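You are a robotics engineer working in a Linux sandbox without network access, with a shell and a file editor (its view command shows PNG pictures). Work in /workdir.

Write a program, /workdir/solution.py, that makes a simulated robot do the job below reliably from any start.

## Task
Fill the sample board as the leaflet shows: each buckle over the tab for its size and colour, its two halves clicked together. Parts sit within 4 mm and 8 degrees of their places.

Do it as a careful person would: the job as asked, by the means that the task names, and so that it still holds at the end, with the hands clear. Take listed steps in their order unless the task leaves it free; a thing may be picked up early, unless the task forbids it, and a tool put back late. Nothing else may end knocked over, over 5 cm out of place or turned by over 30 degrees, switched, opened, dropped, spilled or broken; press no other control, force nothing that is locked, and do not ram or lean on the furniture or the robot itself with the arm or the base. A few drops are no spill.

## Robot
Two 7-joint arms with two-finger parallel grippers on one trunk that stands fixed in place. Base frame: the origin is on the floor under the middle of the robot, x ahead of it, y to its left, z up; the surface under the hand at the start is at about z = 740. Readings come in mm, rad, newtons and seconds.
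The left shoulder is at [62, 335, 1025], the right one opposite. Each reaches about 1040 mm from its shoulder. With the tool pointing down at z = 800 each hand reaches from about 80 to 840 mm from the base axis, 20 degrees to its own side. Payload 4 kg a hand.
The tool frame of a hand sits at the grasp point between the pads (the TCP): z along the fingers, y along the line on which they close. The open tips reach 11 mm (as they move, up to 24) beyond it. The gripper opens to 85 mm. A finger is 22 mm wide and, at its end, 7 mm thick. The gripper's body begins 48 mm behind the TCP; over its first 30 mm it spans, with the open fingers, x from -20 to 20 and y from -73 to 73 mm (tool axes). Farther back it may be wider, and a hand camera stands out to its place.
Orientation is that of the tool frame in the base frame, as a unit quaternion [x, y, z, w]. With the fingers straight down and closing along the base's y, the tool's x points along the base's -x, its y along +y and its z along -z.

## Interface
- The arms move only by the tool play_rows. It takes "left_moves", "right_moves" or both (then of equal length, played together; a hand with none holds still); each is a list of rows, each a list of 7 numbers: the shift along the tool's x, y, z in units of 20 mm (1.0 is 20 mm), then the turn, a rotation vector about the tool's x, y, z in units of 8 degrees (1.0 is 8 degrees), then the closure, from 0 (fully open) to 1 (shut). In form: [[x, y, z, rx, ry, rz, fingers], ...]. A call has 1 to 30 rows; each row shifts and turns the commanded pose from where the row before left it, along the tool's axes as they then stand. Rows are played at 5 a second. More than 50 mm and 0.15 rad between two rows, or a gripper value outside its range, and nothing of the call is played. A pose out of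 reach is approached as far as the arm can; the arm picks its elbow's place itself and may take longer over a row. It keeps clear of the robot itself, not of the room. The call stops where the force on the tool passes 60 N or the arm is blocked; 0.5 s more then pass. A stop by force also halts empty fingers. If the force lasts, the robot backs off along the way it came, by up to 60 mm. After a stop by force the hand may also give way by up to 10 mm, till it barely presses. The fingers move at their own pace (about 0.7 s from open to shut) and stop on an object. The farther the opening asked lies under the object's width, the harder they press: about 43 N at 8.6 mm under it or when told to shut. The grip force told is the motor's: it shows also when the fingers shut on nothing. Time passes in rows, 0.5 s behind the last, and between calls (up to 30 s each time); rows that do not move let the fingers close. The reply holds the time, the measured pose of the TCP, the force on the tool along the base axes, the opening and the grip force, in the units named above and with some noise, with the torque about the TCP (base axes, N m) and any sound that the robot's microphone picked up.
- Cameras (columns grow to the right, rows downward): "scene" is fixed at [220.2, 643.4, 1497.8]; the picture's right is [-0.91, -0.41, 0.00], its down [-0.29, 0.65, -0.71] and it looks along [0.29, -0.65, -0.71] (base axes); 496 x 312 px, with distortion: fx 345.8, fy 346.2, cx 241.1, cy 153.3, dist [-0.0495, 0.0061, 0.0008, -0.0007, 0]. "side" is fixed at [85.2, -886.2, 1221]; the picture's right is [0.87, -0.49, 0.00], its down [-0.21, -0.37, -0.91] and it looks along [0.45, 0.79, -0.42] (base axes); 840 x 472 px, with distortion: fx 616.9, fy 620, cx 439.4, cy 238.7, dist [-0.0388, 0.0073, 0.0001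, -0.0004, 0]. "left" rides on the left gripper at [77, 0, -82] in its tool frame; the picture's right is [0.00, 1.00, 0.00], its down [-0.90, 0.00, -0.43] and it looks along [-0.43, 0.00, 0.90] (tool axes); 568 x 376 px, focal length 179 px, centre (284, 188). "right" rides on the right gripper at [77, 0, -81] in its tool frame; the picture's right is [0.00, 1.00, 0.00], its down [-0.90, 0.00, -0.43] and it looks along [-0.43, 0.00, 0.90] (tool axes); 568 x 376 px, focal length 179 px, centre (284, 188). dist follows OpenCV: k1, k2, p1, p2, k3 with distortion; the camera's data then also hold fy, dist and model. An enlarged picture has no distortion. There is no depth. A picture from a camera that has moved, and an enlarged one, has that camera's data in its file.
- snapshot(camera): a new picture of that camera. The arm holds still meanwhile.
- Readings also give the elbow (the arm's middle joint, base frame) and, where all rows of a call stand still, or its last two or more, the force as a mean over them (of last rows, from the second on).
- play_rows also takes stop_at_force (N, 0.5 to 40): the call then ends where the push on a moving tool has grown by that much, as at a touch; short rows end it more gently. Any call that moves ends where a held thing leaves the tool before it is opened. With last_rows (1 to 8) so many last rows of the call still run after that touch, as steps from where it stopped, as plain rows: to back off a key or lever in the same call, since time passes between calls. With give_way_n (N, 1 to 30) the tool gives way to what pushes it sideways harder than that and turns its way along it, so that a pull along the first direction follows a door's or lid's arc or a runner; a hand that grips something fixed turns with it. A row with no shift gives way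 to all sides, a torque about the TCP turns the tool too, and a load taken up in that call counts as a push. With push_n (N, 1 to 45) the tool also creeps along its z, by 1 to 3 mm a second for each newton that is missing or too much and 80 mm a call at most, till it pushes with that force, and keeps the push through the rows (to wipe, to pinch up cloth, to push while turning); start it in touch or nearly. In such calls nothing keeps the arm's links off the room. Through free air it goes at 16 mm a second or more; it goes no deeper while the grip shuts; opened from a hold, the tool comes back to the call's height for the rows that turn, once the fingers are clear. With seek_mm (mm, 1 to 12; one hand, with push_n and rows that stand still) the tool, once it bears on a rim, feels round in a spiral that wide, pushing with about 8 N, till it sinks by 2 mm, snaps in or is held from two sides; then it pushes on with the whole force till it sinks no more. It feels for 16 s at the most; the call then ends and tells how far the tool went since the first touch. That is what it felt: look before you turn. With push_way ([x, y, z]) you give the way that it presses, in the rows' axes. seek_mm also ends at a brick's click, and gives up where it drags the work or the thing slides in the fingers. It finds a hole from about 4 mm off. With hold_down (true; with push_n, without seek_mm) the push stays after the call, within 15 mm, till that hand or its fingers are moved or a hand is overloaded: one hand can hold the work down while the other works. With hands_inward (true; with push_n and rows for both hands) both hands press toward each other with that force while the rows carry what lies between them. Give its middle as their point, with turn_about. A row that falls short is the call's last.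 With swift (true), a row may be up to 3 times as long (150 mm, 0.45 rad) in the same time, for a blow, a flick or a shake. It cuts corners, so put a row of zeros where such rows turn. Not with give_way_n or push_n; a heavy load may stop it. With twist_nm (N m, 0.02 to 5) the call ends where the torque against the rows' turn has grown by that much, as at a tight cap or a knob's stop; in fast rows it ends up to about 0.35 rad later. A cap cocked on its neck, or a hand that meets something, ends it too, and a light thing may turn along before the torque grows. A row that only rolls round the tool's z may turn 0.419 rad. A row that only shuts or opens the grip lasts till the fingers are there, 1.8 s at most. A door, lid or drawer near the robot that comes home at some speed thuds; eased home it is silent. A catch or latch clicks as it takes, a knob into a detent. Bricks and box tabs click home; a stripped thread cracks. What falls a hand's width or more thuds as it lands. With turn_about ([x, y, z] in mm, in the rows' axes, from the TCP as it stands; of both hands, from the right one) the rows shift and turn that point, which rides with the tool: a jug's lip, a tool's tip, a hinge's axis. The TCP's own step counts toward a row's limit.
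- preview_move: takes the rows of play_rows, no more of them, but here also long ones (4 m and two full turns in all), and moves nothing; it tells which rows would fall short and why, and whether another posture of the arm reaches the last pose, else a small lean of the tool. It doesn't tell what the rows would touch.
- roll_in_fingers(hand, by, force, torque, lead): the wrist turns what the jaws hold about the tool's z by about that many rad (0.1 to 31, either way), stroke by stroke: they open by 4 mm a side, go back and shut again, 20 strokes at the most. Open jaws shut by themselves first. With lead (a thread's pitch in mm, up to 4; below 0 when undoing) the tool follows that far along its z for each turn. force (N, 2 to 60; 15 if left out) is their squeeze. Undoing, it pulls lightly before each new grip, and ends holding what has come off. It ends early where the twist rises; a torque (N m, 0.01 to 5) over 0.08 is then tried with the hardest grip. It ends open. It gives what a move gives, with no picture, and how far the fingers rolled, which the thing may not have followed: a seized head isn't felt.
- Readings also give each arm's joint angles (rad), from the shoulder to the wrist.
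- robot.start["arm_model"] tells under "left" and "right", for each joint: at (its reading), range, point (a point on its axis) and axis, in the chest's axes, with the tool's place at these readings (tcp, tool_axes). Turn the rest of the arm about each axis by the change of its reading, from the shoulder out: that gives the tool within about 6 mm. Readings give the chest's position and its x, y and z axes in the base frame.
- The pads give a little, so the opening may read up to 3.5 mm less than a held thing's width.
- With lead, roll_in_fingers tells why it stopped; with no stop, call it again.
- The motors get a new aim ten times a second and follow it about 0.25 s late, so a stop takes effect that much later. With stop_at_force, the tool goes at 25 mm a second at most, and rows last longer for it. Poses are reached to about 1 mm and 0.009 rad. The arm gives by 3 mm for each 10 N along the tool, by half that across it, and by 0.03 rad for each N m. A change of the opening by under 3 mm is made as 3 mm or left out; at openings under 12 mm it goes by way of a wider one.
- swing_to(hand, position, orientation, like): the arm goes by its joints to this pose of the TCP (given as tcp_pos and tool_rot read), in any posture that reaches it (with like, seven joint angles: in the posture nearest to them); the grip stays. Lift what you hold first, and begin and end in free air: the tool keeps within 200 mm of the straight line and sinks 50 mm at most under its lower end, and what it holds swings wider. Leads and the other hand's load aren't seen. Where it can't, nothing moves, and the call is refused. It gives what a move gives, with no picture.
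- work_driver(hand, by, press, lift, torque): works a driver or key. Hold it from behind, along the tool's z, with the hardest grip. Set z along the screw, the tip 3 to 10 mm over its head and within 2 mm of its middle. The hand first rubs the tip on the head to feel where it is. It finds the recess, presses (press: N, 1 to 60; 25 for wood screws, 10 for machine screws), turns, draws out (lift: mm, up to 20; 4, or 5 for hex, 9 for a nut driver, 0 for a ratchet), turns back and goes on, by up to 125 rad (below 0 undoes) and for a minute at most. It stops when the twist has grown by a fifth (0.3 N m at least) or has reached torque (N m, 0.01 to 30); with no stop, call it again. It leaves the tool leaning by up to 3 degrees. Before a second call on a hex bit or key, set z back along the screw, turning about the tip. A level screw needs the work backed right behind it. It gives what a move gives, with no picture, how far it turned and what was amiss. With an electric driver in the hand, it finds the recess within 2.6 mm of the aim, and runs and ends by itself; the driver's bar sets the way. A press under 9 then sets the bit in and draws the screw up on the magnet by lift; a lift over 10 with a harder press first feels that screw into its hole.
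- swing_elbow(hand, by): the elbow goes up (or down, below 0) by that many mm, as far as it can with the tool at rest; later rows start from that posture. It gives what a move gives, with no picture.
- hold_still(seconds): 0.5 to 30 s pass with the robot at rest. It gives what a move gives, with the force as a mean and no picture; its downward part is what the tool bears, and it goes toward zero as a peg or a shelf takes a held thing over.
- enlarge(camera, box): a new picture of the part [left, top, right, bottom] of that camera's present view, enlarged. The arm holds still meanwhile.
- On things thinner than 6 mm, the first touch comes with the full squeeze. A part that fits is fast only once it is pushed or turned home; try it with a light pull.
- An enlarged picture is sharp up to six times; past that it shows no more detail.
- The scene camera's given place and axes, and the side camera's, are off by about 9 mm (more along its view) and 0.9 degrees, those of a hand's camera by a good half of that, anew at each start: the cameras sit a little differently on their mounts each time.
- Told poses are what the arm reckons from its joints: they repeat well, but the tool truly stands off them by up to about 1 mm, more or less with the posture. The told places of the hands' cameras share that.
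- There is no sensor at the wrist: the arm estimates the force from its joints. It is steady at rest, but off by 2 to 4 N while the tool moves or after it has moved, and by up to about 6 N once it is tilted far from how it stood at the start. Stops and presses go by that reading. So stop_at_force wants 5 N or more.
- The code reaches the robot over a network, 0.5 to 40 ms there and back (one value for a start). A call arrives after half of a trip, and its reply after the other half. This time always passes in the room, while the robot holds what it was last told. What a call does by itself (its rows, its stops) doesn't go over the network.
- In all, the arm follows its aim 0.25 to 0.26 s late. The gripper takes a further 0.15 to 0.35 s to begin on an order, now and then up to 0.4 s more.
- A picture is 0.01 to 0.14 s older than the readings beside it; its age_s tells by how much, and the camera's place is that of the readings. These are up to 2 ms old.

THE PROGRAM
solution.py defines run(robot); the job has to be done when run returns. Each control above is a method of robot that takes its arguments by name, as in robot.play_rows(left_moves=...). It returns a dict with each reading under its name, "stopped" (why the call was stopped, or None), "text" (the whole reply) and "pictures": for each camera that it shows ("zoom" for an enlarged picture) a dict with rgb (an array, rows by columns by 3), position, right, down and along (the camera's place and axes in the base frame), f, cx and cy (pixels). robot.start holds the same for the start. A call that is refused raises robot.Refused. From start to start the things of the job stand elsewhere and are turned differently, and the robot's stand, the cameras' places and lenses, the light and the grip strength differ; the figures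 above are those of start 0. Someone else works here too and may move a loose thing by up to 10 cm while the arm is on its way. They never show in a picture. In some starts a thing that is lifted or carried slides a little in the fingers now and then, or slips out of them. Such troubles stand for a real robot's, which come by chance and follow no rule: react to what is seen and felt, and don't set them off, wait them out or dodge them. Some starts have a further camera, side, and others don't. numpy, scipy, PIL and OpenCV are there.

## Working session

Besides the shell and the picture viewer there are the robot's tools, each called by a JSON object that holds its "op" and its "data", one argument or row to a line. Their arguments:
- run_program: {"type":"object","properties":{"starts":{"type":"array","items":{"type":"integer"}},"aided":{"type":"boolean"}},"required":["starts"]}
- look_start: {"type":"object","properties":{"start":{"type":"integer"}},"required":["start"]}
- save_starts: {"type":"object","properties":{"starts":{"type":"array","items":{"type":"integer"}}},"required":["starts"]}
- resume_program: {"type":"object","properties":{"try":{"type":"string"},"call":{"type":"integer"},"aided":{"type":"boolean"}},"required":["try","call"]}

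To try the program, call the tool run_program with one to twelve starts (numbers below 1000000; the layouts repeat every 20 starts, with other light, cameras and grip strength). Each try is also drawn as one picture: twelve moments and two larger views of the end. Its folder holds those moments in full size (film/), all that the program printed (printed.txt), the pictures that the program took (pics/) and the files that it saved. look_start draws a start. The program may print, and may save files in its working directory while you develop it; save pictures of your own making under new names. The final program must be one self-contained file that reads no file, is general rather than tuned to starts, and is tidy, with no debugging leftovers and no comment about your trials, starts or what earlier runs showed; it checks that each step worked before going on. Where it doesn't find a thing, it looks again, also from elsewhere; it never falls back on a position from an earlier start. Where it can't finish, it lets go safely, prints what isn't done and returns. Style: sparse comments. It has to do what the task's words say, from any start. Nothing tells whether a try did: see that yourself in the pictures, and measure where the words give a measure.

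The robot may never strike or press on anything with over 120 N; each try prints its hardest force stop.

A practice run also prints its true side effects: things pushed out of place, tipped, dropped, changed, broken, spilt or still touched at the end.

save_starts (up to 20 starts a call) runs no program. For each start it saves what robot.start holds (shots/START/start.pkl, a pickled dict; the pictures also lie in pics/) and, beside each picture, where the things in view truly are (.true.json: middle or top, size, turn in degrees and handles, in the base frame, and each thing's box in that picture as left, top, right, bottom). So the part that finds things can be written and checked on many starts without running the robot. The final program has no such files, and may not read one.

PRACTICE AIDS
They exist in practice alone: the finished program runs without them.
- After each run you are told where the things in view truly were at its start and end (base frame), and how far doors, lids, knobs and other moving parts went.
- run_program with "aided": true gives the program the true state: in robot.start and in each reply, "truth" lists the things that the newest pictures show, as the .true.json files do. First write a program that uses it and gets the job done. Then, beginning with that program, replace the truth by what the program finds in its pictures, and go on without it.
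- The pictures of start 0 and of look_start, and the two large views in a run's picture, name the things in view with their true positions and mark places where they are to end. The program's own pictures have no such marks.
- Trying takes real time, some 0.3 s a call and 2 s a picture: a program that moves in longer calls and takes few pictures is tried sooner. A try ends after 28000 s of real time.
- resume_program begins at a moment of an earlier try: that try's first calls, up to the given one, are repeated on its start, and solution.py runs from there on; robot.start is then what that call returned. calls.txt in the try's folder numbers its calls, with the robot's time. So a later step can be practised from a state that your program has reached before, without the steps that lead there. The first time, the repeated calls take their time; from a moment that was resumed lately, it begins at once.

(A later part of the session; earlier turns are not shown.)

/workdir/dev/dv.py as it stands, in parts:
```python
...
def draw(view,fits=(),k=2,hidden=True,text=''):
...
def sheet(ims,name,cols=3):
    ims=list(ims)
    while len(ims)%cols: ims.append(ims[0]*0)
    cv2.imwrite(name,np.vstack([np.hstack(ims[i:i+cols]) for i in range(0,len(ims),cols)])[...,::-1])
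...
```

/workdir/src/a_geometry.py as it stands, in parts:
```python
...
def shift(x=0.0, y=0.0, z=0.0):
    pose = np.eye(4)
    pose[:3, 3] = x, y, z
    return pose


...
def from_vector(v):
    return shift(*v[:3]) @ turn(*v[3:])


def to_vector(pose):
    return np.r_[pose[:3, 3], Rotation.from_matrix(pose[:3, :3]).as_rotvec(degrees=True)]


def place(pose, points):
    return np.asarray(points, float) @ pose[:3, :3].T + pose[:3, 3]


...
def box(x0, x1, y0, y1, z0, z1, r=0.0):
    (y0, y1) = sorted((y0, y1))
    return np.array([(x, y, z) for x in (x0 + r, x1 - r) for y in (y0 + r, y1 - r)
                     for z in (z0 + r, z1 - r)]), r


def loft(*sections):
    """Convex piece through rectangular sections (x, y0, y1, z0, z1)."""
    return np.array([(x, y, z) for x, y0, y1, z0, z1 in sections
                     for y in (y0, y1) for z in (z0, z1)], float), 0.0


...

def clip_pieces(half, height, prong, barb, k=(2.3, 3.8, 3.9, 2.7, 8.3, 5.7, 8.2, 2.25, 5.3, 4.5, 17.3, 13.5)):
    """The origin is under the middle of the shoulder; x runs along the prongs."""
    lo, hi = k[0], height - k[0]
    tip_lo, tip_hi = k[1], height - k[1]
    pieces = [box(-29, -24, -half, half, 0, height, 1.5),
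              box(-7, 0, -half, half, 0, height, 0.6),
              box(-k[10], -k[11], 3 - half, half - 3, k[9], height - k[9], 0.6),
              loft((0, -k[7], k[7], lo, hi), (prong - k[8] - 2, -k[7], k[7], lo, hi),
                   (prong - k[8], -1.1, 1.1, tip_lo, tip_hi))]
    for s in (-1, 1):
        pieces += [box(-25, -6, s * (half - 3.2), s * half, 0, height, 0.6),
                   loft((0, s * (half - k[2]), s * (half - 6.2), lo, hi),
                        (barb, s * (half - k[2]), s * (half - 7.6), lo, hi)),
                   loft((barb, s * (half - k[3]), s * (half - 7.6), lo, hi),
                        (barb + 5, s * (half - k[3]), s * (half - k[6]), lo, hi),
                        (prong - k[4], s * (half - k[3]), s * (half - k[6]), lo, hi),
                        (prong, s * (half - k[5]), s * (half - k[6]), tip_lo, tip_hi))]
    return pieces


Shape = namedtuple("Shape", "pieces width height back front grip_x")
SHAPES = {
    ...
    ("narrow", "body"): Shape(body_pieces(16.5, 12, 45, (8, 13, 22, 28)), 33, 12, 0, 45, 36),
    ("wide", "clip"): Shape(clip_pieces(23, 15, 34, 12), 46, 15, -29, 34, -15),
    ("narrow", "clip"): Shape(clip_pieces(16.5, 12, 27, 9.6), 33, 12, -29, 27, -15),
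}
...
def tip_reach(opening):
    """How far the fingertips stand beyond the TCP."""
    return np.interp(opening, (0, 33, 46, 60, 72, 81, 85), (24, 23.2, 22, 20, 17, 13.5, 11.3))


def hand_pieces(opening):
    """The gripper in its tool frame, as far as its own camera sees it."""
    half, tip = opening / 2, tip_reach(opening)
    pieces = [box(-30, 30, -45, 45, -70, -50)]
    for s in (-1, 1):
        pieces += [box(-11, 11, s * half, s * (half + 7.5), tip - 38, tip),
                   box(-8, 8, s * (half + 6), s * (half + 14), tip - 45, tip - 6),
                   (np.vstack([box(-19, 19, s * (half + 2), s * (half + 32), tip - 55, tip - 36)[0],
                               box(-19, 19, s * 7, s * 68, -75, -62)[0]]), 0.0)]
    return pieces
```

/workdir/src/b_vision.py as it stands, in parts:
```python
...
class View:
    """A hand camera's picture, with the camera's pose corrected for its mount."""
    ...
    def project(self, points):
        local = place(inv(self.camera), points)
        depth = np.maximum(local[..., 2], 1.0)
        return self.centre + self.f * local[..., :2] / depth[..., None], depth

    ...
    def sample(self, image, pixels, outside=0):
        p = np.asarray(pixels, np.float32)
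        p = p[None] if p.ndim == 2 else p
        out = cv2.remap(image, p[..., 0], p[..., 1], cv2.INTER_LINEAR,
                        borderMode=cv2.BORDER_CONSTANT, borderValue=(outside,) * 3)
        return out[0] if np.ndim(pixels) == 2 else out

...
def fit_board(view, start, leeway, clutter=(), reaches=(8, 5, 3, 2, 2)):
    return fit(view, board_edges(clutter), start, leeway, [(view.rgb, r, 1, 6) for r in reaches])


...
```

```bash
cd /workdir; python dev/t4.py; cat dev/exp1.py; cat dev/exphead.py; cat dev/lib0.py; cat dev/t5.py; ls start0/pics; cat shots/0/pics/000_scene.true.json | head -60
```

```text
23 wide red buckle body [ 0.57 -0.28 -0.86 -0.01 -0.22  0.35] 0.77 198 1.0 0.14
24 wide red buckle body [ 1.95  0.04 -0.3  -0.06  0.33  0.36] 0.82 147 1.0 0.12
25 wide red buckle body [ 0.51 -1.45 -1.52  0.47 -0.39  0.37] 0.8 175 1.0 0.07
26 narrow red buckle body [ 0.95 -0.21 -0.27 -0.13  0.17  0.26] 0.8 178 0.99 0.05
27 narrow red buckle body [ 1.21  0.08 -0.49 -0.13 -0.    0.23] 0.88 128 1.0 0.05
28 narrow red buckle body [ 0.82 -0.91 -0.76  0.29 -0.33  0.53] 0.91 153 1.0 0.05
29 wide red buckle clip [ 0.94 -0.18 -1.35 -0.04 -0.11  0.56] 0.71 331 0.99 0.07
30 wide red buckle clip [ 1.63  0.52 -0.81 -0.08  1.14  0.57] 0.79 177 0.99 0.06
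31 wide red buckle clip [ 0.78  0.63 -0.6  -0.16 -0.71  0.5 ] 0.47 173 0.98 0.07
32 wide red buckle clip [ 0.77  0.59 -0.47 -0.16 -0.8   0.54] 0.46 170 0.98 0.08
33 narrow teal buckle clip [ 0.36  0.07 -0.28  1.44  2.05  0.51] 0.62 236 0.95 0.08
34 narrow teal buckle clip [ 1.46  0.62 -0.25  0.08 -0.52  0.54] 0.71 125 0.97 0.06
35 narrow teal buckle clip [ 0.2   0.7  -0.43 -0.69 -0.98  0.37] 0.56 120 0.63 0.06
36 narrow teal buckle clip [ 0.16  0.81 -0.44 -0.54 -0.97  0.41] 0.56 124 0.65 0.09
3 [ 0.15  0.25 -0.85  0.03 -0.61 -0.37] 0.97 141
5 [ 0.06  0.36 -0.52 -0.08 -0.26 -0.5 ] 0.99 143
6 [ 0.05  0.34 -0.54 -0.14 -0.29 -0.52] 0.97 141
10 [ 0.09  0.31 -1.8   0.13 -0.28  0.06] 0.86 178
12 [ 0.34  0.39 -1.68 -0.17 -1.52 -0.09] 0.74 166
import numpy as np, cv2, pickle
from scipy.spatial.transform import Rotation as Rot
DOWN=np.array([[-1.,0,0],[0,1,0],[0,0,-1]])
def Rz(a): return Rot.from_euler('z',a,degrees=True).as_matrix()
def Ry(a): return Rot.from_euler('y',a,degrees=True).as_matrix()
def Rx(a): return Rot.from_euler('x',a,degrees=True).as_matrix()
class B:
    def __init__(s,robot):
        s.r=robot; s.last=robot.start; s.n=0; s.grip={'left':0,'right':0}
    def pose(s,h):
        return np.array(s.last[h+'_tcp_pos'],float), Rot.from_quat(s.last[h+'_tool_rot']).as_matrix()
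    def rows(s,h,p,R,g,step=40,n=None):
        p0,R0=s.pose(h)
        rv=Rot.from_matrix(R0.T@R).as_rotvec()
        n=n or max(1,int(np.ceil(max(np.linalg.norm(p-p0)/step,np.linalg.norm(rv)/0.13))))
        out=[];Rc=R0
        for i in range(n):
            d=Rc.T@((p-p0)/n)
            out.append([*(d/20),*(rv/n/np.radians(8)),g]); Rc=Rc@Rot.from_rotvec(rv/n).as_matrix()
        return [[float(x) for x in r] for r in out]
    def go(s,h,p,R,g=None,step=40,n=None,**k):
        if g is not None: s.grip[h]=g
        rows=s.rows(h,np.array(p,float),R,s.grip[h],step,n)
        for i in range(0,len(rows),30):
            s.last=s.r.play_rows(**{h+'_moves':rows[i:i+30]},**k)
        print('go',h,np.round(p,1),'->',s.last[h+'_tcp_pos'],s.last[h+'_tool_rot'],s.last['stopped'],'F',s.last[h+'_wrist_force'],'open',s.last[h+'_opening'],s.last[h+'_grip_force'],list(s.last.get('pictures',{})),s.last['time_s'])
        return s.last
    def save(s,name,rep):
        pickle.dump(rep,open(name+'.pkl','wb'))
def run(robot):
    b=B(robot); data=[]
    def show(t,h):
        r=b.last; print(t,r[h+'_tcp_pos'],r[h+'_tool_rot'],r['stopped'],'F',r[h+'_wrist_force'],r[h+'_opening'],r[h+'_grip_force'],r['time_s'],{k:v for k,v in r.items() if not k.startswith(('left','right','chest')) and k not in('text','truth','pictures','time_s','stopped')})
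    def rel(h,d,n=1,z=0,g=None,**k):
        if g is not None: b.grip[h]=g
        p,R=b.pose(h); v=R.T@np.array(d,float)/20/n
        b.last=robot.play_rows(**{h+'_moves':[[*map(float,v),0,0,0,b.grip[h]]]*n+[[0]*6+[b.grip[h]]]*z},**k); show(f'rel{d}',h)
    def exact(h,p,R,g=None):
        b.go(h,p,R,g); rel(h,[0,0,0],2); b.go(h,p,R); rel(h,[0,0,0],2)
    def shot(h,tag,box=None):
        p,R=b.pose(h)
        r=robot.enlarge(camera=h,box=box) if box else robot.snapshot(camera=h)
        data.append(dict(h=h,tag=tag,pic=r['pictures']['zoom' if box else h],p=p,R=R,truth=r.get('truth'),opening=b.last[h+'_opening']))
        pickle.dump(data,open('data.pkl','wb'))
    h='left'
    b.go('right',[400,-480,1000],DOWN)
    b.go(h,[505,-40,800],DOWN)
    for i in range(3): rel(h,[0,0,0],2)
    for i in range(3): rel(h,[.3,0,0],1,2)
    for i in range(3): rel(h,[0,-.3,0],1,2)
    print(robot.preview_move(left_moves=[[-20,-10,0,0,0,0,0]])['text'])
    print(robot.preview_move(left_moves=[[-1,0,0,0,0,0,0]]))
    for g in(1-60/85,1-46/85,1-33/85):
        rel(h,[0,0,0],2,g=g)
        b.go(h,[505,-40,780],DOWN)
        rel(h,[0,0,-15],15,stop_at_force=6); print(b.last['text'][-300:])
        rel(h,[0,0,0],3)
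        rel(h,[0,0,6],2)
    R=Rz(-4)@DOWN; ex=Rz(-4)[:,0]
    b.go(h,[505,-40,830],DOWN)
    P=np.array([405.5,302,0])+17*ex
    b.go(h,P+[0,0,830],R,1-64/85); exact(h,P+[0,0,772.5],R)
    shot(h,'pre')
    rel(h,[0,0,0],1,g=1-36/85); rel(h,[0,0,0],2)
    shot(h,'grip')
    rel(h,[0,0,30],3,2); shot(h,'lift'); shot(h,'liftz',[154,130,414,302])
    exact(h,[563.5,-80.2,800],DOWN); shot(h,'over'); shot(h,'overz',[154,130,414,302])
    rel(h,[0,0,-30],15,stop_at_force=7); rel(h,[0,0,0],3); shot(h,'down',[154,130,414,302])
    rel(h,[0,0,0],1,g=1-62/85); rel(h,[0,0,50],3,2); shot(h,'placed')
    b.go(h,[400,300,950],DOWN)
    h='right'
    P=np.array([509,-285,0])-18*ex
    b.go(h,P+[0,0,830],R,1-64/85); exact(h,P+[0,0,772.5],R)
    shot(h,'pre')
    rel(h,[0,0,0],1,g=1-36/85); rel(h,[0,0,0],2)
    rel(h,[0,0,30],3,2); shot(h,'lift'); shot(h,'liftz',[134,150,434,350])
    exact(h,[564-43-50-5,-79.8,800],DOWN); shot(h,'over')
    rel(h,[0,0,-30],15,stop_at_force=6); rel(h,[0,0,0],3); rel(h,[0,0,1.5],1,2); shot(h,'down',[134,150,434,350])
    for i in range(20):
        rel(h,[2.5,0,0],2,3)
        if i%4==0: shot(h,'in',[134,150,434,350])
        if b.last[h+'_wrist_force'][0]<-35 or b.last['stopped']: break
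    shot(h,'end',[134,150,434,350])
    for i in range(8):
        rel(h,[-1.5,0,0],2,3)
        if b.last[h+'_wrist_force'][0]>8: break
    shot(h,'pull',[134,150,434,350])
    rel(h,[1.5,0,0],2,3)
    rel(h,[0,0,0],1,g=1-62/85); rel(h,[0,0,50],3,2); shot(h,'placed')
import numpy as np, cv2, pickle
from scipy.spatial.transform import Rotation as Rot
DOWN=np.array([[-1.,0,0],[0,1,0],[0,0,-1]])
def Rz(a): return Rot.from_euler('z',a,degrees=True).as_matrix()
def Ry(a): return Rot.from_euler('y',a,degrees=True).as_matrix()
def Rx(a): return Rot.from_euler('x',a,degrees=True).as_matrix()
class B:
    def __init__(s,robot):
        s.r=robot; s.last=robot.start; s.n=0; s.grip={'left':0,'right':0}
    def pose(s,h):
        return np.array(s.last[h+'_tcp_pos'],float), Rot.from_quat(s.last[h+'_tool_rot']).as_matrix()
    def rows(s,h,p,R,g,step=40,n=None):
        p0,R0=s.pose(h)
        rv=Rot.from_matrix(R0.T@R).as_rotvec()
        n=n or max(1,int(np.ceil(max(np.linalg.norm(p-p0)/step,np.linalg.norm(rv)/0.13))))
        out=[];Rc=R0
        for i in range(n):
            d=Rc.T@((p-p0)/n)
            out.append([*(d/20),*(rv/n/np.radians(8)),g]); Rc=Rc@Rot.from_rotvec(rv/n).as_matrix()
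        return [[float(x) for x in r] for r in out]
    def go(s,h,p,R,g=None,step=40,n=None,**k):
        if g is not None: s.grip[h]=g
        rows=s.rows(h,np.array(p,float),R,s.grip[h],step,n)
        for i in range(0,len(rows),30):
            s.last=s.r.play_rows(**{h+'_moves':rows[i:i+30]},**k)
        print('go',h,np.round(p,1),'->',s.last[h+'_tcp_pos'],s.last[h+'_tool_rot'],s.last['stopped'],'F',s.last[h+'_wrist_force'],'open',s.last[h+'_opening'],s.last[h+'_grip_force'],list(s.last.get('pictures',{})),s.last['time_s'])
        return s.last
    def save(s,name,rep):
        pickle.dump(rep,open(name+'.pkl','wb'))
def run(robot):
    b=B(robot); data=[]
    def show(t,h):
        r=b.last; print(t,r[h+'_tcp_pos'],r[h+'_tool_rot'],r['stopped'],'F',r[h+'_wrist_force'],r[h+'_opening'],r[h+'_grip_force'],r['time_s'],{k:v for k,v in r.items() if not k.startswith(('left','right','chest')) and k not in('text','truth','pictures','time_s','stopped')})
    def rel(h,d,n=1,z=0,g=None,**k):
        if g is not None: b.grip[h]=g
        p,R=b.pose(h); v=R.T@np.array(d,float)/20/n
        b.last=robot.play_rows(**{h+'_moves':[[*map(float,v),0,0,0,b.grip[h]]]*n+[[0]*6+[b.grip[h]]]*z},**k); show(f'rel{d}',h)
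    def exact(h,p,R,g=None):
        b.go(h,p,R,g); rel(h,[0,0,0],2); b.go(h,p,R); rel(h,[0,0,0],2)
    def shot(h,tag,box=None):
        p,R=b.pose(h)
        r=robot.enlarge(camera=h,box=box) if box else robot.snapshot(camera=h)
        data.append(dict(h=h,tag=tag,pic=r['pictures']['zoom' if box else h],p=p,R=R,truth=r.get('truth'),opening=b.last[h+'_opening']))
        pickle.dump(data,open('data.pkl','wb'))
import numpy as np, cv2, pickle
from scipy.spatial.transform import Rotation as Rot
DOWN=np.array([[-1.,0,0],[0,1,0],[0,0,-1]])
def Rz(a): return Rot.from_euler('z',a,degrees=True).as_matrix()
def Ry(a): return Rot.from_euler('y',a,degrees=True).as_matrix()
def Rx(a): return Rot.from_euler('x',a,degrees=True).as_matrix()
class B:
    def __init__(s,robot):
        s.r=robot; s.last=robot.start; s.n=0; s.grip={'left':0,'right':0}
    def pose(s,h):
        return np.array(s.last[h+'_tcp_pos'],float), Rot.from_quat(s.last[h+'_tool_rot']).as_matrix()
    def rows(s,h,p,R,g,step=40,n=None):
        p0,R0=s.pose(h)
        rv=Rot.from_matrix(R0.T@R).as_rotvec()
        n=n or max(1,int(np.ceil(max(np.linalg.norm(p-p0)/step,np.linalg.norm(rv)/0.13))))
        out=[];Rc=R0
        for i in range(n):
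            d=Rc.T@((p-p0)/n)
            out.append([*(d/20),*(rv/n/np.radians(8)),g]); Rc=Rc@Rot.from_rotvec(rv/n).as_matrix()
        return [[float(x) for x in r] for r in out]
    def go(s,h,p,R,g=None,step=40,n=None,**k):
        if g is not None: s.grip[h]=g
        rows=s.rows(h,np.array(p,float),R,s.grip[h],step,n)
        for i in range(0,len(rows),30):
            s.last=s.r.play_rows(**{h+'_moves':rows[i:i+30]},**k)
        print('go',h,np.round(p,1),'->',s.last[h+'_tcp_pos'],s.last[h+'_tool_rot'],s.last['stopped'],'F',s.last[h+'_wrist_force'],'open',s.last[h+'_opening'],s.last[h+'_grip_force'],list(s.last.get('pictures',{})),s.last['time_s'])
        return s.last
    def save(s,name,rep):
        pickle.dump(rep,open(name+'.pkl','wb'))
exec(open('/workdir/dev/t4.py').read().split('E4=')[0].replace("print(i,","(i,"))
names='zlo ztip root_out barb_out taper tip_out head_in cw cshort mid_z mid0 mid1 root_in barb_in barb knee czlo cztip tip_in side rbar rs shrink prong cch ctw'.split()
def pieces(size,k):
    half,height=(23,15) if size=='wide' else (16.5,12)
    K=dict(zip(names,k)); g=lambda n:K[n]
    lo,hi=g('zlo'),height-g('zlo'); tl,th_=g('ztip'),height-g('ztip'); e=g('shrink'); prong=g('prong'); barb=g('barb')
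    P=[box(-29+e,-24-e,-half+e,half-e,e,height-e,g('rbar')),box(-7+e,-e,-half+e,half-e,e,height-e,g('rs')),
       box(-g('mid0'),-g('mid1'),3-half,half-3,g('mid_z'),height-g('mid_z'),.6),
       loft((-1,-g('cw'),g('cw'),g('czlo'),height-g('czlo')),(prong-g('cshort')-g('cch'),-g('cw'),g('cw'),g('czlo'),height-g('czlo')),(prong-g('cshort'),-g('ctw'),g('ctw'),g('cztip'),height-g('cztip')))]
    for s in(-1,1):
        y=lambda n:s*(half-g(n))
        P+=[box(-25,-6,y('side'),s*(half-e),e,height-e,g('rs')),
            loft((-1,y('root_out'),y('root_in'),lo,hi),(barb,y('root_out'),y('barb_in'),lo,hi)),
            loft((barb,y('barb_out'),y('barb_in'),lo,hi),(barb+g('knee'),y('barb_out'),y('head_in'),lo,hi),(prong-g('taper'),y('barb_out'),y('head_in'),lo,hi),(prong,y('tip_out'),y('head_in'),tl,th_))]
    return P
def samples(view,P,pose):
    out=[]
    cov=(view.mask(moved(P,pose))|view.hidden).astype(np.float32)
    for pi,(c,r) in enumerate(P):
        px,dep=view.project(place(pose,c)); ring=cv2.convexHull(px.astype(np.float32),returnPoints=False).ravel()
        for i,j in zip(ring,np.roll(ring,-1)):
            al=px[j]-px[i]; L=np.hypot(*al); n=int(L/4)
            if not n: continue
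            nn=np.array([al[1],-al[0]])/L; nn*=np.sign(nn@(px[i]-px.mean(0)))
            for t in (np.arange(n)+.5)/n: out.append((pi,i,j,t,*nn,view.f/dep[i]))
    S=np.array(out); p=pix(view,P,pose,S)
    ok=(view.sample(cov,p+2.5*S[:,4:6],1)<.3)&(view.sample(cov,p+5*S[:,4:6],1)<.3)
    return S[ok]
def pix(view,P,pose,S):
    off=np.cumsum([0]+[len(c) for c,r in P]); V=np.vstack([c for c,r in P]); R=np.array([r for c,r in P]); pi=S[:,0].astype(int)
    a=V[off[pi]+S[:,1].astype(int)]; b=V[off[pi]+S[:,2].astype(int)]
    return view.project(place(pose,a+S[:,3:4]*(b-a)))[0]+(R[pi]*S[:,6])[:,None]*S[:,4:6]
for size,prong,barb in(('wide',34,12),('narrow',27,9.6)):
    F=[(v,f.pose) for v,w,f in fits if w[0]==size and w[-1]=='clip']
    k0=np.array([2.6,4,3.9,2.7,8.3,5.7,8.2,2.25,5.3,5,17.3,13.5,6.2,7.6,barb,5,3,4.5,8.2,3.2,1.5,.6,0.05,prong,2,1.1]); k=k0.copy()
    poses=[p for v,p in F]
    for reach in(6,5,4,3,2,2):
        P=pieces(size,k); O=[]
        for (v,_),pose in zip(F,poses):
            S=samples(v,P,pose); p=pix(v,P,pose,S); off,st=find_steps(v,np.log(v.rgb+25) if reach>2 else v.rgb,p,S[:,4:6],reach,0)
            O.append((S,p+off[:,None]*S[:,4:6],st>(.03 if reach>2 else 2.5)))
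        def res(x):
            P=pieces(size,x[:len(k)]); q=x[len(k):].reshape(-1,6)
            return np.concatenate([(((pix(v,P,pose@from_vector(d),S)-e)*S[:,4:6]).sum(1))[ok] for (v,_),pose,d,(S,e,ok) in zip(F,poses,q,O)]+[(x[:len(k)]-k0)*.5]+[np.r_[(pose@from_vector(d))[2,:2]*57*3,((pose@from_vector(d))[2,3]-747.6)*1.5] for pose,d in zip(poses,q)])
        r=least_squares(res,np.r_[k,np.zeros(6*len(F))],loss='soft_l1',f_scale=reach/6,max_nfev=20)
        k=r.x[:len(k)]; poses=[p@from_vector(d) for p,d in zip(poses,r.x[len(k):].reshape(-1,6))]
    print(size,np.median(abs(r.fun)),{n:round(float(x),2) for n,x in zip(names,k)}); print([to_vector(p) for p in poses])
000_left.json
000_left.png
000_right.json
000_right.png
000_scene.json
000_scene.png
000_side.json
000_side.png
{"time_s": 0.0, "things": [{"name": "wide black buckle body", "centre": [497.0, 214.0, 755.0], "size": [46.0, 15.0, 52.0], "yaw": -94.0, "tilt": 90, "foot_top_z": [748.0, 763.0], "box": [199, 208, 226, 232]}, {"name": "wide red buckle body", "centre": [405.0, 302.0, 755.0], "size": [46.0, 15.0, 52.0], "yaw": -94.0, "tilt": 90, "foot_top_z": [748.0, 763.0], "box": [217, 249, 246, 277]}, {"name": "wide teal buckle body", "centre": [394.0, 138.0, 755.0], "size": [46.0, 15.0, 52.0], "yaw": -94.0, "tilt": 90, "foot_top_z": [748.0, 763.0], "box": [249, 199, 274, 222]}, {"name": "narrow black buckle body", "centre": [396.0, 220.0, 754.0], "size": [33.0, 12.0, 45.0], "yaw": -94.0, "tilt": 90, "foot_top_z": [748.0, 760.0], "box": [238, 226, 260, 245]}, {"name": "narrow red buckle body", "centre": [488.0, 132.0, 754.0], "size": [33.0, 12.0, 45.0], "yaw": -94.0, "tilt": 90, "foot_top_z": [748.0, 760.0], "box": [219, 189, 239, 205]}, {"name": "narrow teal buckle body", "centre": [499.0, 296.0, 754.0], "size":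 [33.0, 12.0, 45.0], "yaw": -94.0, "tilt": 90, "foot_top_z": [748.0, 760.0], "box": [186, 236, 209, 256]}, {"name": "wide black buckle clip", "centre": [395.0, -442.0, 755.0], "size": [46.0, 15.0, 63.0], "yaw": -94.0, "tilt": 90, "foot_top_z": [748.0, 763.0], "box": [307, 84, 328, 97]}, {"name": "wide red buckle clip", "centre": [508.0, -285.0, 755.0], "size": [46.0, 15.0, 63.0], "yaw": -94.0, "tilt": 90, "foot_top_z": [748.0, 763.0], "box": [264, 100, 285, 114]}, {"name": "wide teal buckle clip", "centre": [502.0, -367.0, 755.0], "size": [46.0, 15.0, 63.0], "yaw": -94.0, "tilt": 90, "foot_top_z": [748.0, 763.0], "box": [273, 89, 294, 101]}, {"name": "narrow black buckle clip", "centre": [493.0, -448.0, 754.0], "size": [33.0, 12.0, 56.0], "yaw": -94.0, "tilt": 90, "foot_top_z": [748.0, 760.0], "box": [293, 81, 301, 89]}, {"name": "narrow red buckle clip", "centre": [397.0, -360.0, 754.0], "size": [33.0, 12.0, 56.0], "yaw": -94.0, "tilt": 90, "foot_top_z": [748.0, 760.0], "box": [302, 98, 320, 108]}, {"name": "narrow teal buckle clip", "centre": [403.0, -278.0, 754.0], "size": [33.0, 12.0, 56.0], "yaw": -94.0, "tilt": 90, "foot_top_z": [748.0, 760.0], "box": [294, 111, 313, 122]}, {"name": "buckle sample board", "centre": [465.0, -80.0, 751.0], "size": [260.0, 290.0, 22.0], "yaw": -90.0, "tilt": 0, "foot_top_z": [740.0, 762.0], "box": [204, 117, 321, 197]}, {"name": "buckle body board", "centre": [445.0, 217.0, 744.0], "size": [250.0, 210.0, 8.0], "yaw": -94.0, "tilt": 0, "foot_top_z": [740.0, 748.0], "box": [169, 181, 287, 291]}, {"name": "buckle clip board", "centre": [452.0, -363.0, 744.0], "size": [250.0, 210.0, 8.0], "yaw": -94.0, "tilt": 0, "foot_top_z": [740.0, 748.0], "box": [256, 78, 334, 130]}]}
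```

View /workdir/start0/pics/000_scene.png

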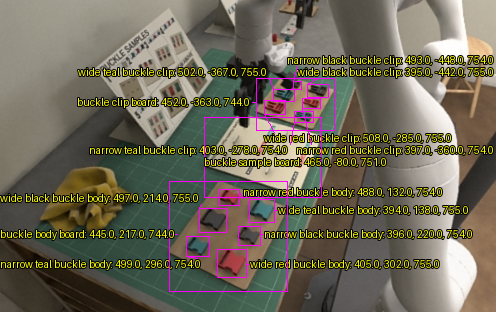

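View /workdir/dev/a.png

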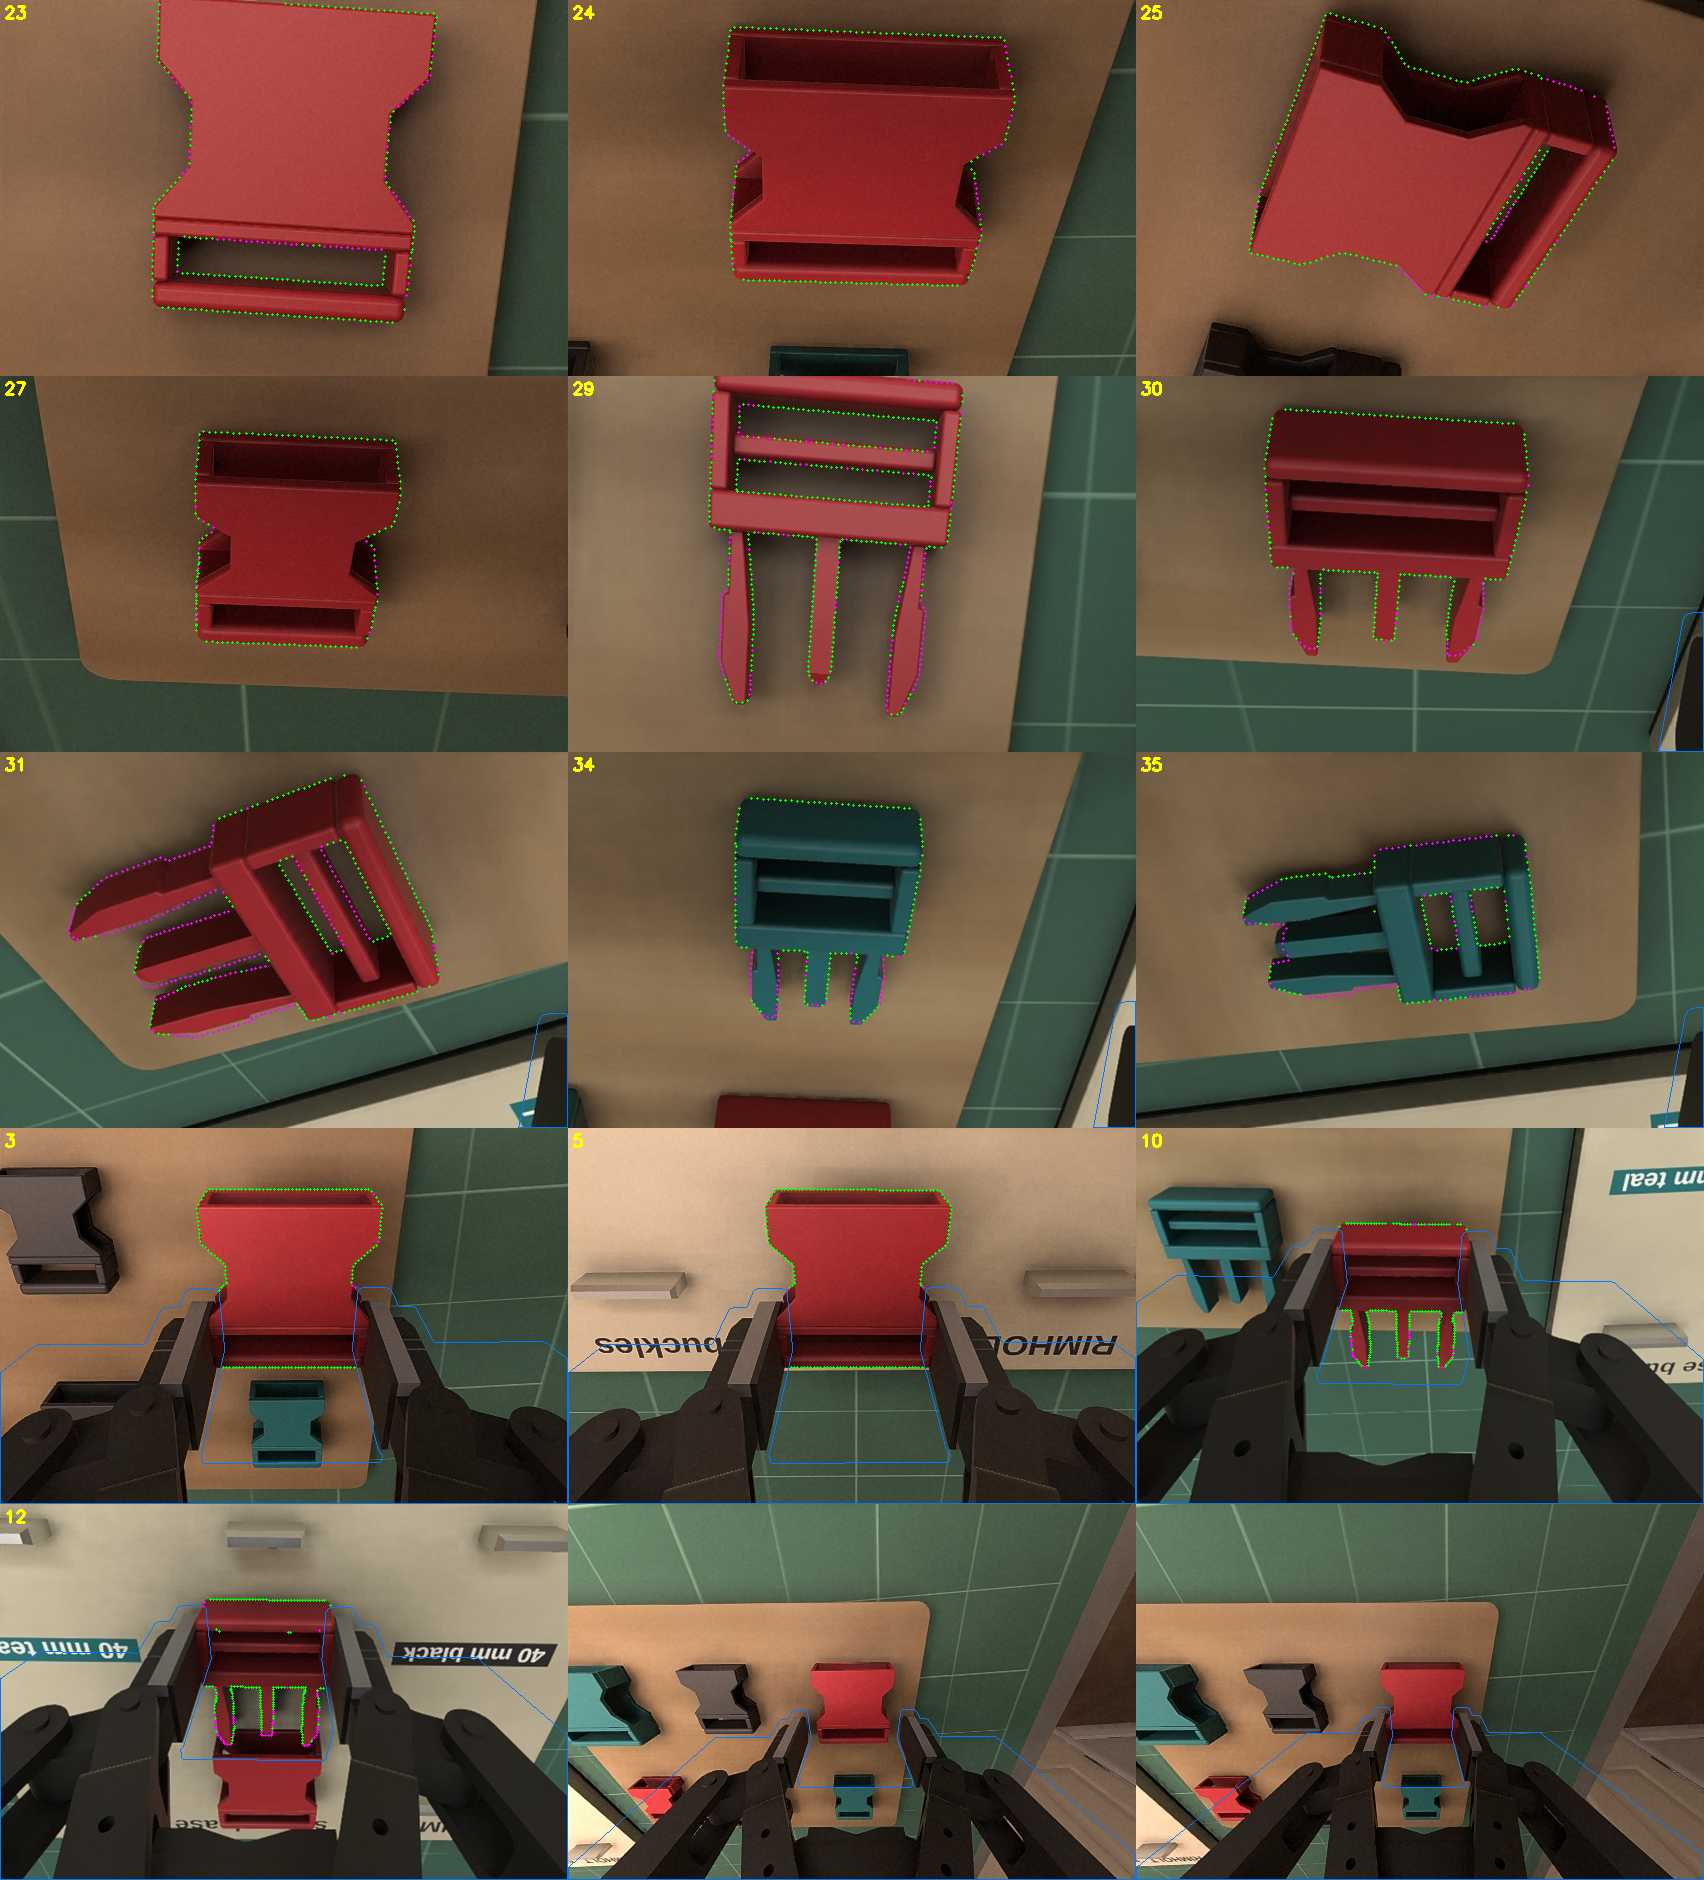

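```bash
cd /workdir; python - <<'E'
import re
s=open('src/a_geometry.py').read()
a=s.index('def clip_pieces'); b=s.index('Shape = namedtuple')
s=s[:a]+'''def clip_pieces(half, height, prong, barb, taper, inset):
    """The origin is under the middle of the shoulder; x runs along the prongs."""
    lo, hi = inset, height - inset
    pieces = [box(-29, -24, -half, half, 0, height, 1.5),
              box(-7, 0, -half, half, 0, height, 0.6),
              box(-17.3, -13.6, 3 - half, half - 3, lo, hi, 0.6),
              loft((-1, -2.2, 2.2, 3, height - 3), (prong - 7.5, -2.2, 2.2, 3, height - 3),
                   (prong - 5, -1, 1, 4.4, height - 4.4))]
    for s in (-1, 1):
        def section(x, outer, inner):
            return x, s * (half - outer), s * (half - inner), lo, hi
        pieces += [box(-25, -6, s * (half - 3.4), s * half, 0, height, 0.6),
                   loft(section(-1, 4.2, 6.1), section(barb, 4.2, 7.8)),
                   loft(section(barb, 3, 7.8), section(barb + 6, 3, 8.5),
                        section(prong - taper, 3, 8.5), section(prong, 6, 8.5))]
    return pieces


'''+s[b:]
s=s.replace('clip_pieces(23, 15, 34, 12)','clip_pieces(23, 15, 34, 12, 8.6, 2.9)').replace('clip_pieces(16.5, 12, 27, 9.6)','clip_pieces(16.5, 12, 27, 10, 7, 2.5)')
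a=s.index('def hand_pieces')
s=s[:a]+'''def hand_pieces(opening):
    """The gripper in its tool frame, as far as its own camera sees it."""
    half, tip = opening / 2, tip_reach(opening)

    def link(x, *joints):
        return np.vstack([box(-x, x, y, y, z, z)[0] for y, z in joints]), 5.5

    pieces = [box(-20, 20, -45, 45, -75, -54)]
    for s in (-1, 1):
        knuckle = (s * (half + 8), tip - 44)
        elbow = (s * (half + 25.5), tip - 50)
        pieces += [box(-11, 11, s * half, s * (half + 7.5), tip - 38, tip),
                   link(3, (s * (half + 8), tip - 16), knuckle),
                   link(9, knuckle, elbow, (s * (half / 3 + 48), -84)),
                   link(14.5, knuckle, (s * 13, -76))]
    return pieces
'''
open('src/a_geometry.py','w').write(s)
E
cat > dev/t6.py <<'E'
exec(open('/workdir/dev/dv.py').read())
D=pickle.load(open('runs/003_start0/data.pkl','rb')); g,cal=pickle.load(open('dev/cal0.pkl','rb'))
M={h:from_vector(np.r_[cal[h][:3],np.degrees(cal[h][3:6])]) for h in cal}
E4=pickle.load(open('runs/004_start0/data.pkl','rb'))
ims=[draw(View(d['pic'],M[d['h']],d.get('opening',85),None),[],1) for d in (D[1],D[39],E4[0],E4[2],E4[5],E4[12])]
sheet(ims,'dev/a.png')
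for i,d in enumerate(D[:23]): print(i,d['h'],d.get('tag'),d.get('X'),round(d['pic']['f']),np.round(d['pic']['position']))
print(g,cal)
E
python dev/t6.py
```

```text
0 left board None 179 [ 505.  -58. 1012.]
1 left board [465, -80, 746] 299 [ 505.  -58. 1012.]
2 left board None 179 [ 418.  -80. 1002.]
3 left board [465, -80, 746] 285 [ 418.  -80. 1002.]
4 left board None 179 [464. -78. 995.]
5 left board [465, -80, 746] 274 [464. -78. 995.]
6 left board None 179 [464. -85. 995.]
7 left board [465, -80, 746] 276 [464. -85. 995.]
8 left board None 179 [463. -81. 995.]
9 left board [465, -80, 746] 274 [464. -81. 995.]
10 left board None 179 [ 484. -121.  981.]
11 left board [465, -80, 746] 265 [ 484. -121.  981.]
12 left board None 179 [505.   1. 968.]
13 left board [465, -80, 746] 265 [506.   1. 968.]
14 left tab None 179 [518. -80. 914.]
15 left tab [570, -80, 754] 1052 [517. -80. 914.]
16 left tab [440, -80, 754] 847 [517. -80. 914.]
17 left tab None 179 [534. -33. 913.]
18 left tab [570, -80, 754] 1052 [534. -33. 913.]
19 left tab [440, -80, 754] 1068 [534. -33. 913.]
20 left tab None 179 [538. -52. 914.]
21 left tab [570, -80, 754] 1036 [538. -52. 914.]
22 left tab [440, -80, 754] 1068 [538. -52. 914.]
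[-116.62   11.88   82.93   32.14    5.78   -0.03   -0.01   -0.  ] {'left': array([-1.  ,  2.19,  0.58, -0.01, -0.  ,  0.01,  0.54, -0.18,  1.39, -0.  ,  0.  ,  0.  ]), 'right': array([ 5.82,  1.56,  0.6 , -0.  ,  0.  , -0.02,  1.  , -0.28,  1.45, -0.  , -0.  ,  0.01])}
```

View /workdir/dev/a.png

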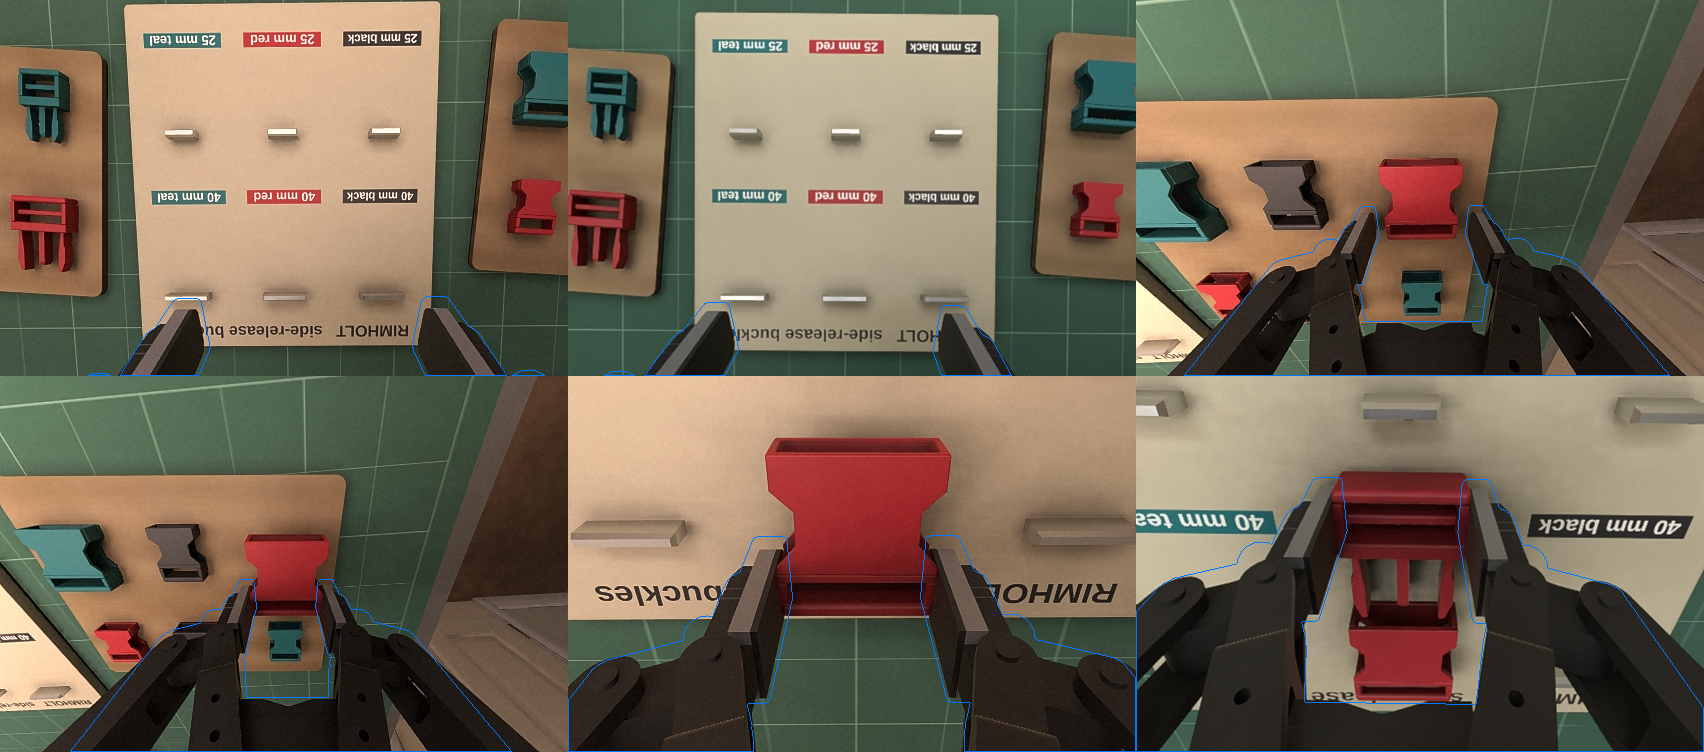

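```bash
cd /workdir; cat > dev/t7.py <<'E'
exec(open('/workdir/dev/dv.py').read())
D=pickle.load(open('runs/003_start0/data.pkl','rb')); g,cal=pickle.load(open('dev/cal0.pkl','rb'))
M={h:from_vector(np.r_[cal[h][:3],np.degrees(cal[h][3:6])]) for h in cal}
ims=[]; ov=[]
for full,zs in((14,(15,16)),(17,(18,19)),(20,(21,22))):
    v=View(D[full]['pic'],M['left'],85)
    f=fit_board(v,shift(465.5,-80.2,749.5),(3,3,1,.3,.3,1)); print(to_vector(f.pose),f.support,f.count); ov.append(draw(v,[f],1))
    for i,x0 in zip(zs,(98,-38)):
        v=View(D[i]['pic'],M['left'],85)
        for z in(12,0):
            x,y=np.meshgrid(np.arange(-10,10,.1)+x0,np.arange(-22,22,.1),indexing='ij')
            im=v.sample(v.rgb,v.project(place(f.pose,np.dstack([x,y,x*0+z])))[0]).astype(np.uint8)
            for k in range(0,200,10): cv2.line(im,(0,k),(25 if k!=100 else 440,k),(255,0,0) if k%50==0 else (0,0,255),1)
            for k in range(0,440,10): cv2.line(im,(k,0),(k,12 if k!=220 else 200),(255,0,0) if k%50==20 else (0,0,255),1)
            ims.append(im)
sheet(ims,'dev/a.png',4); sheet(ov,'dev/b.png')
E
python dev/t7.py
```

```text
[465.23 -80.19 749.55  -0.02   0.04   0.05] 1.0 226
[465.5  -80.21 749.66   0.09  -0.     0.11] 1.0 286
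[465.46 -80.36 749.41   0.05   0.08   0.09] 1.0 262
```

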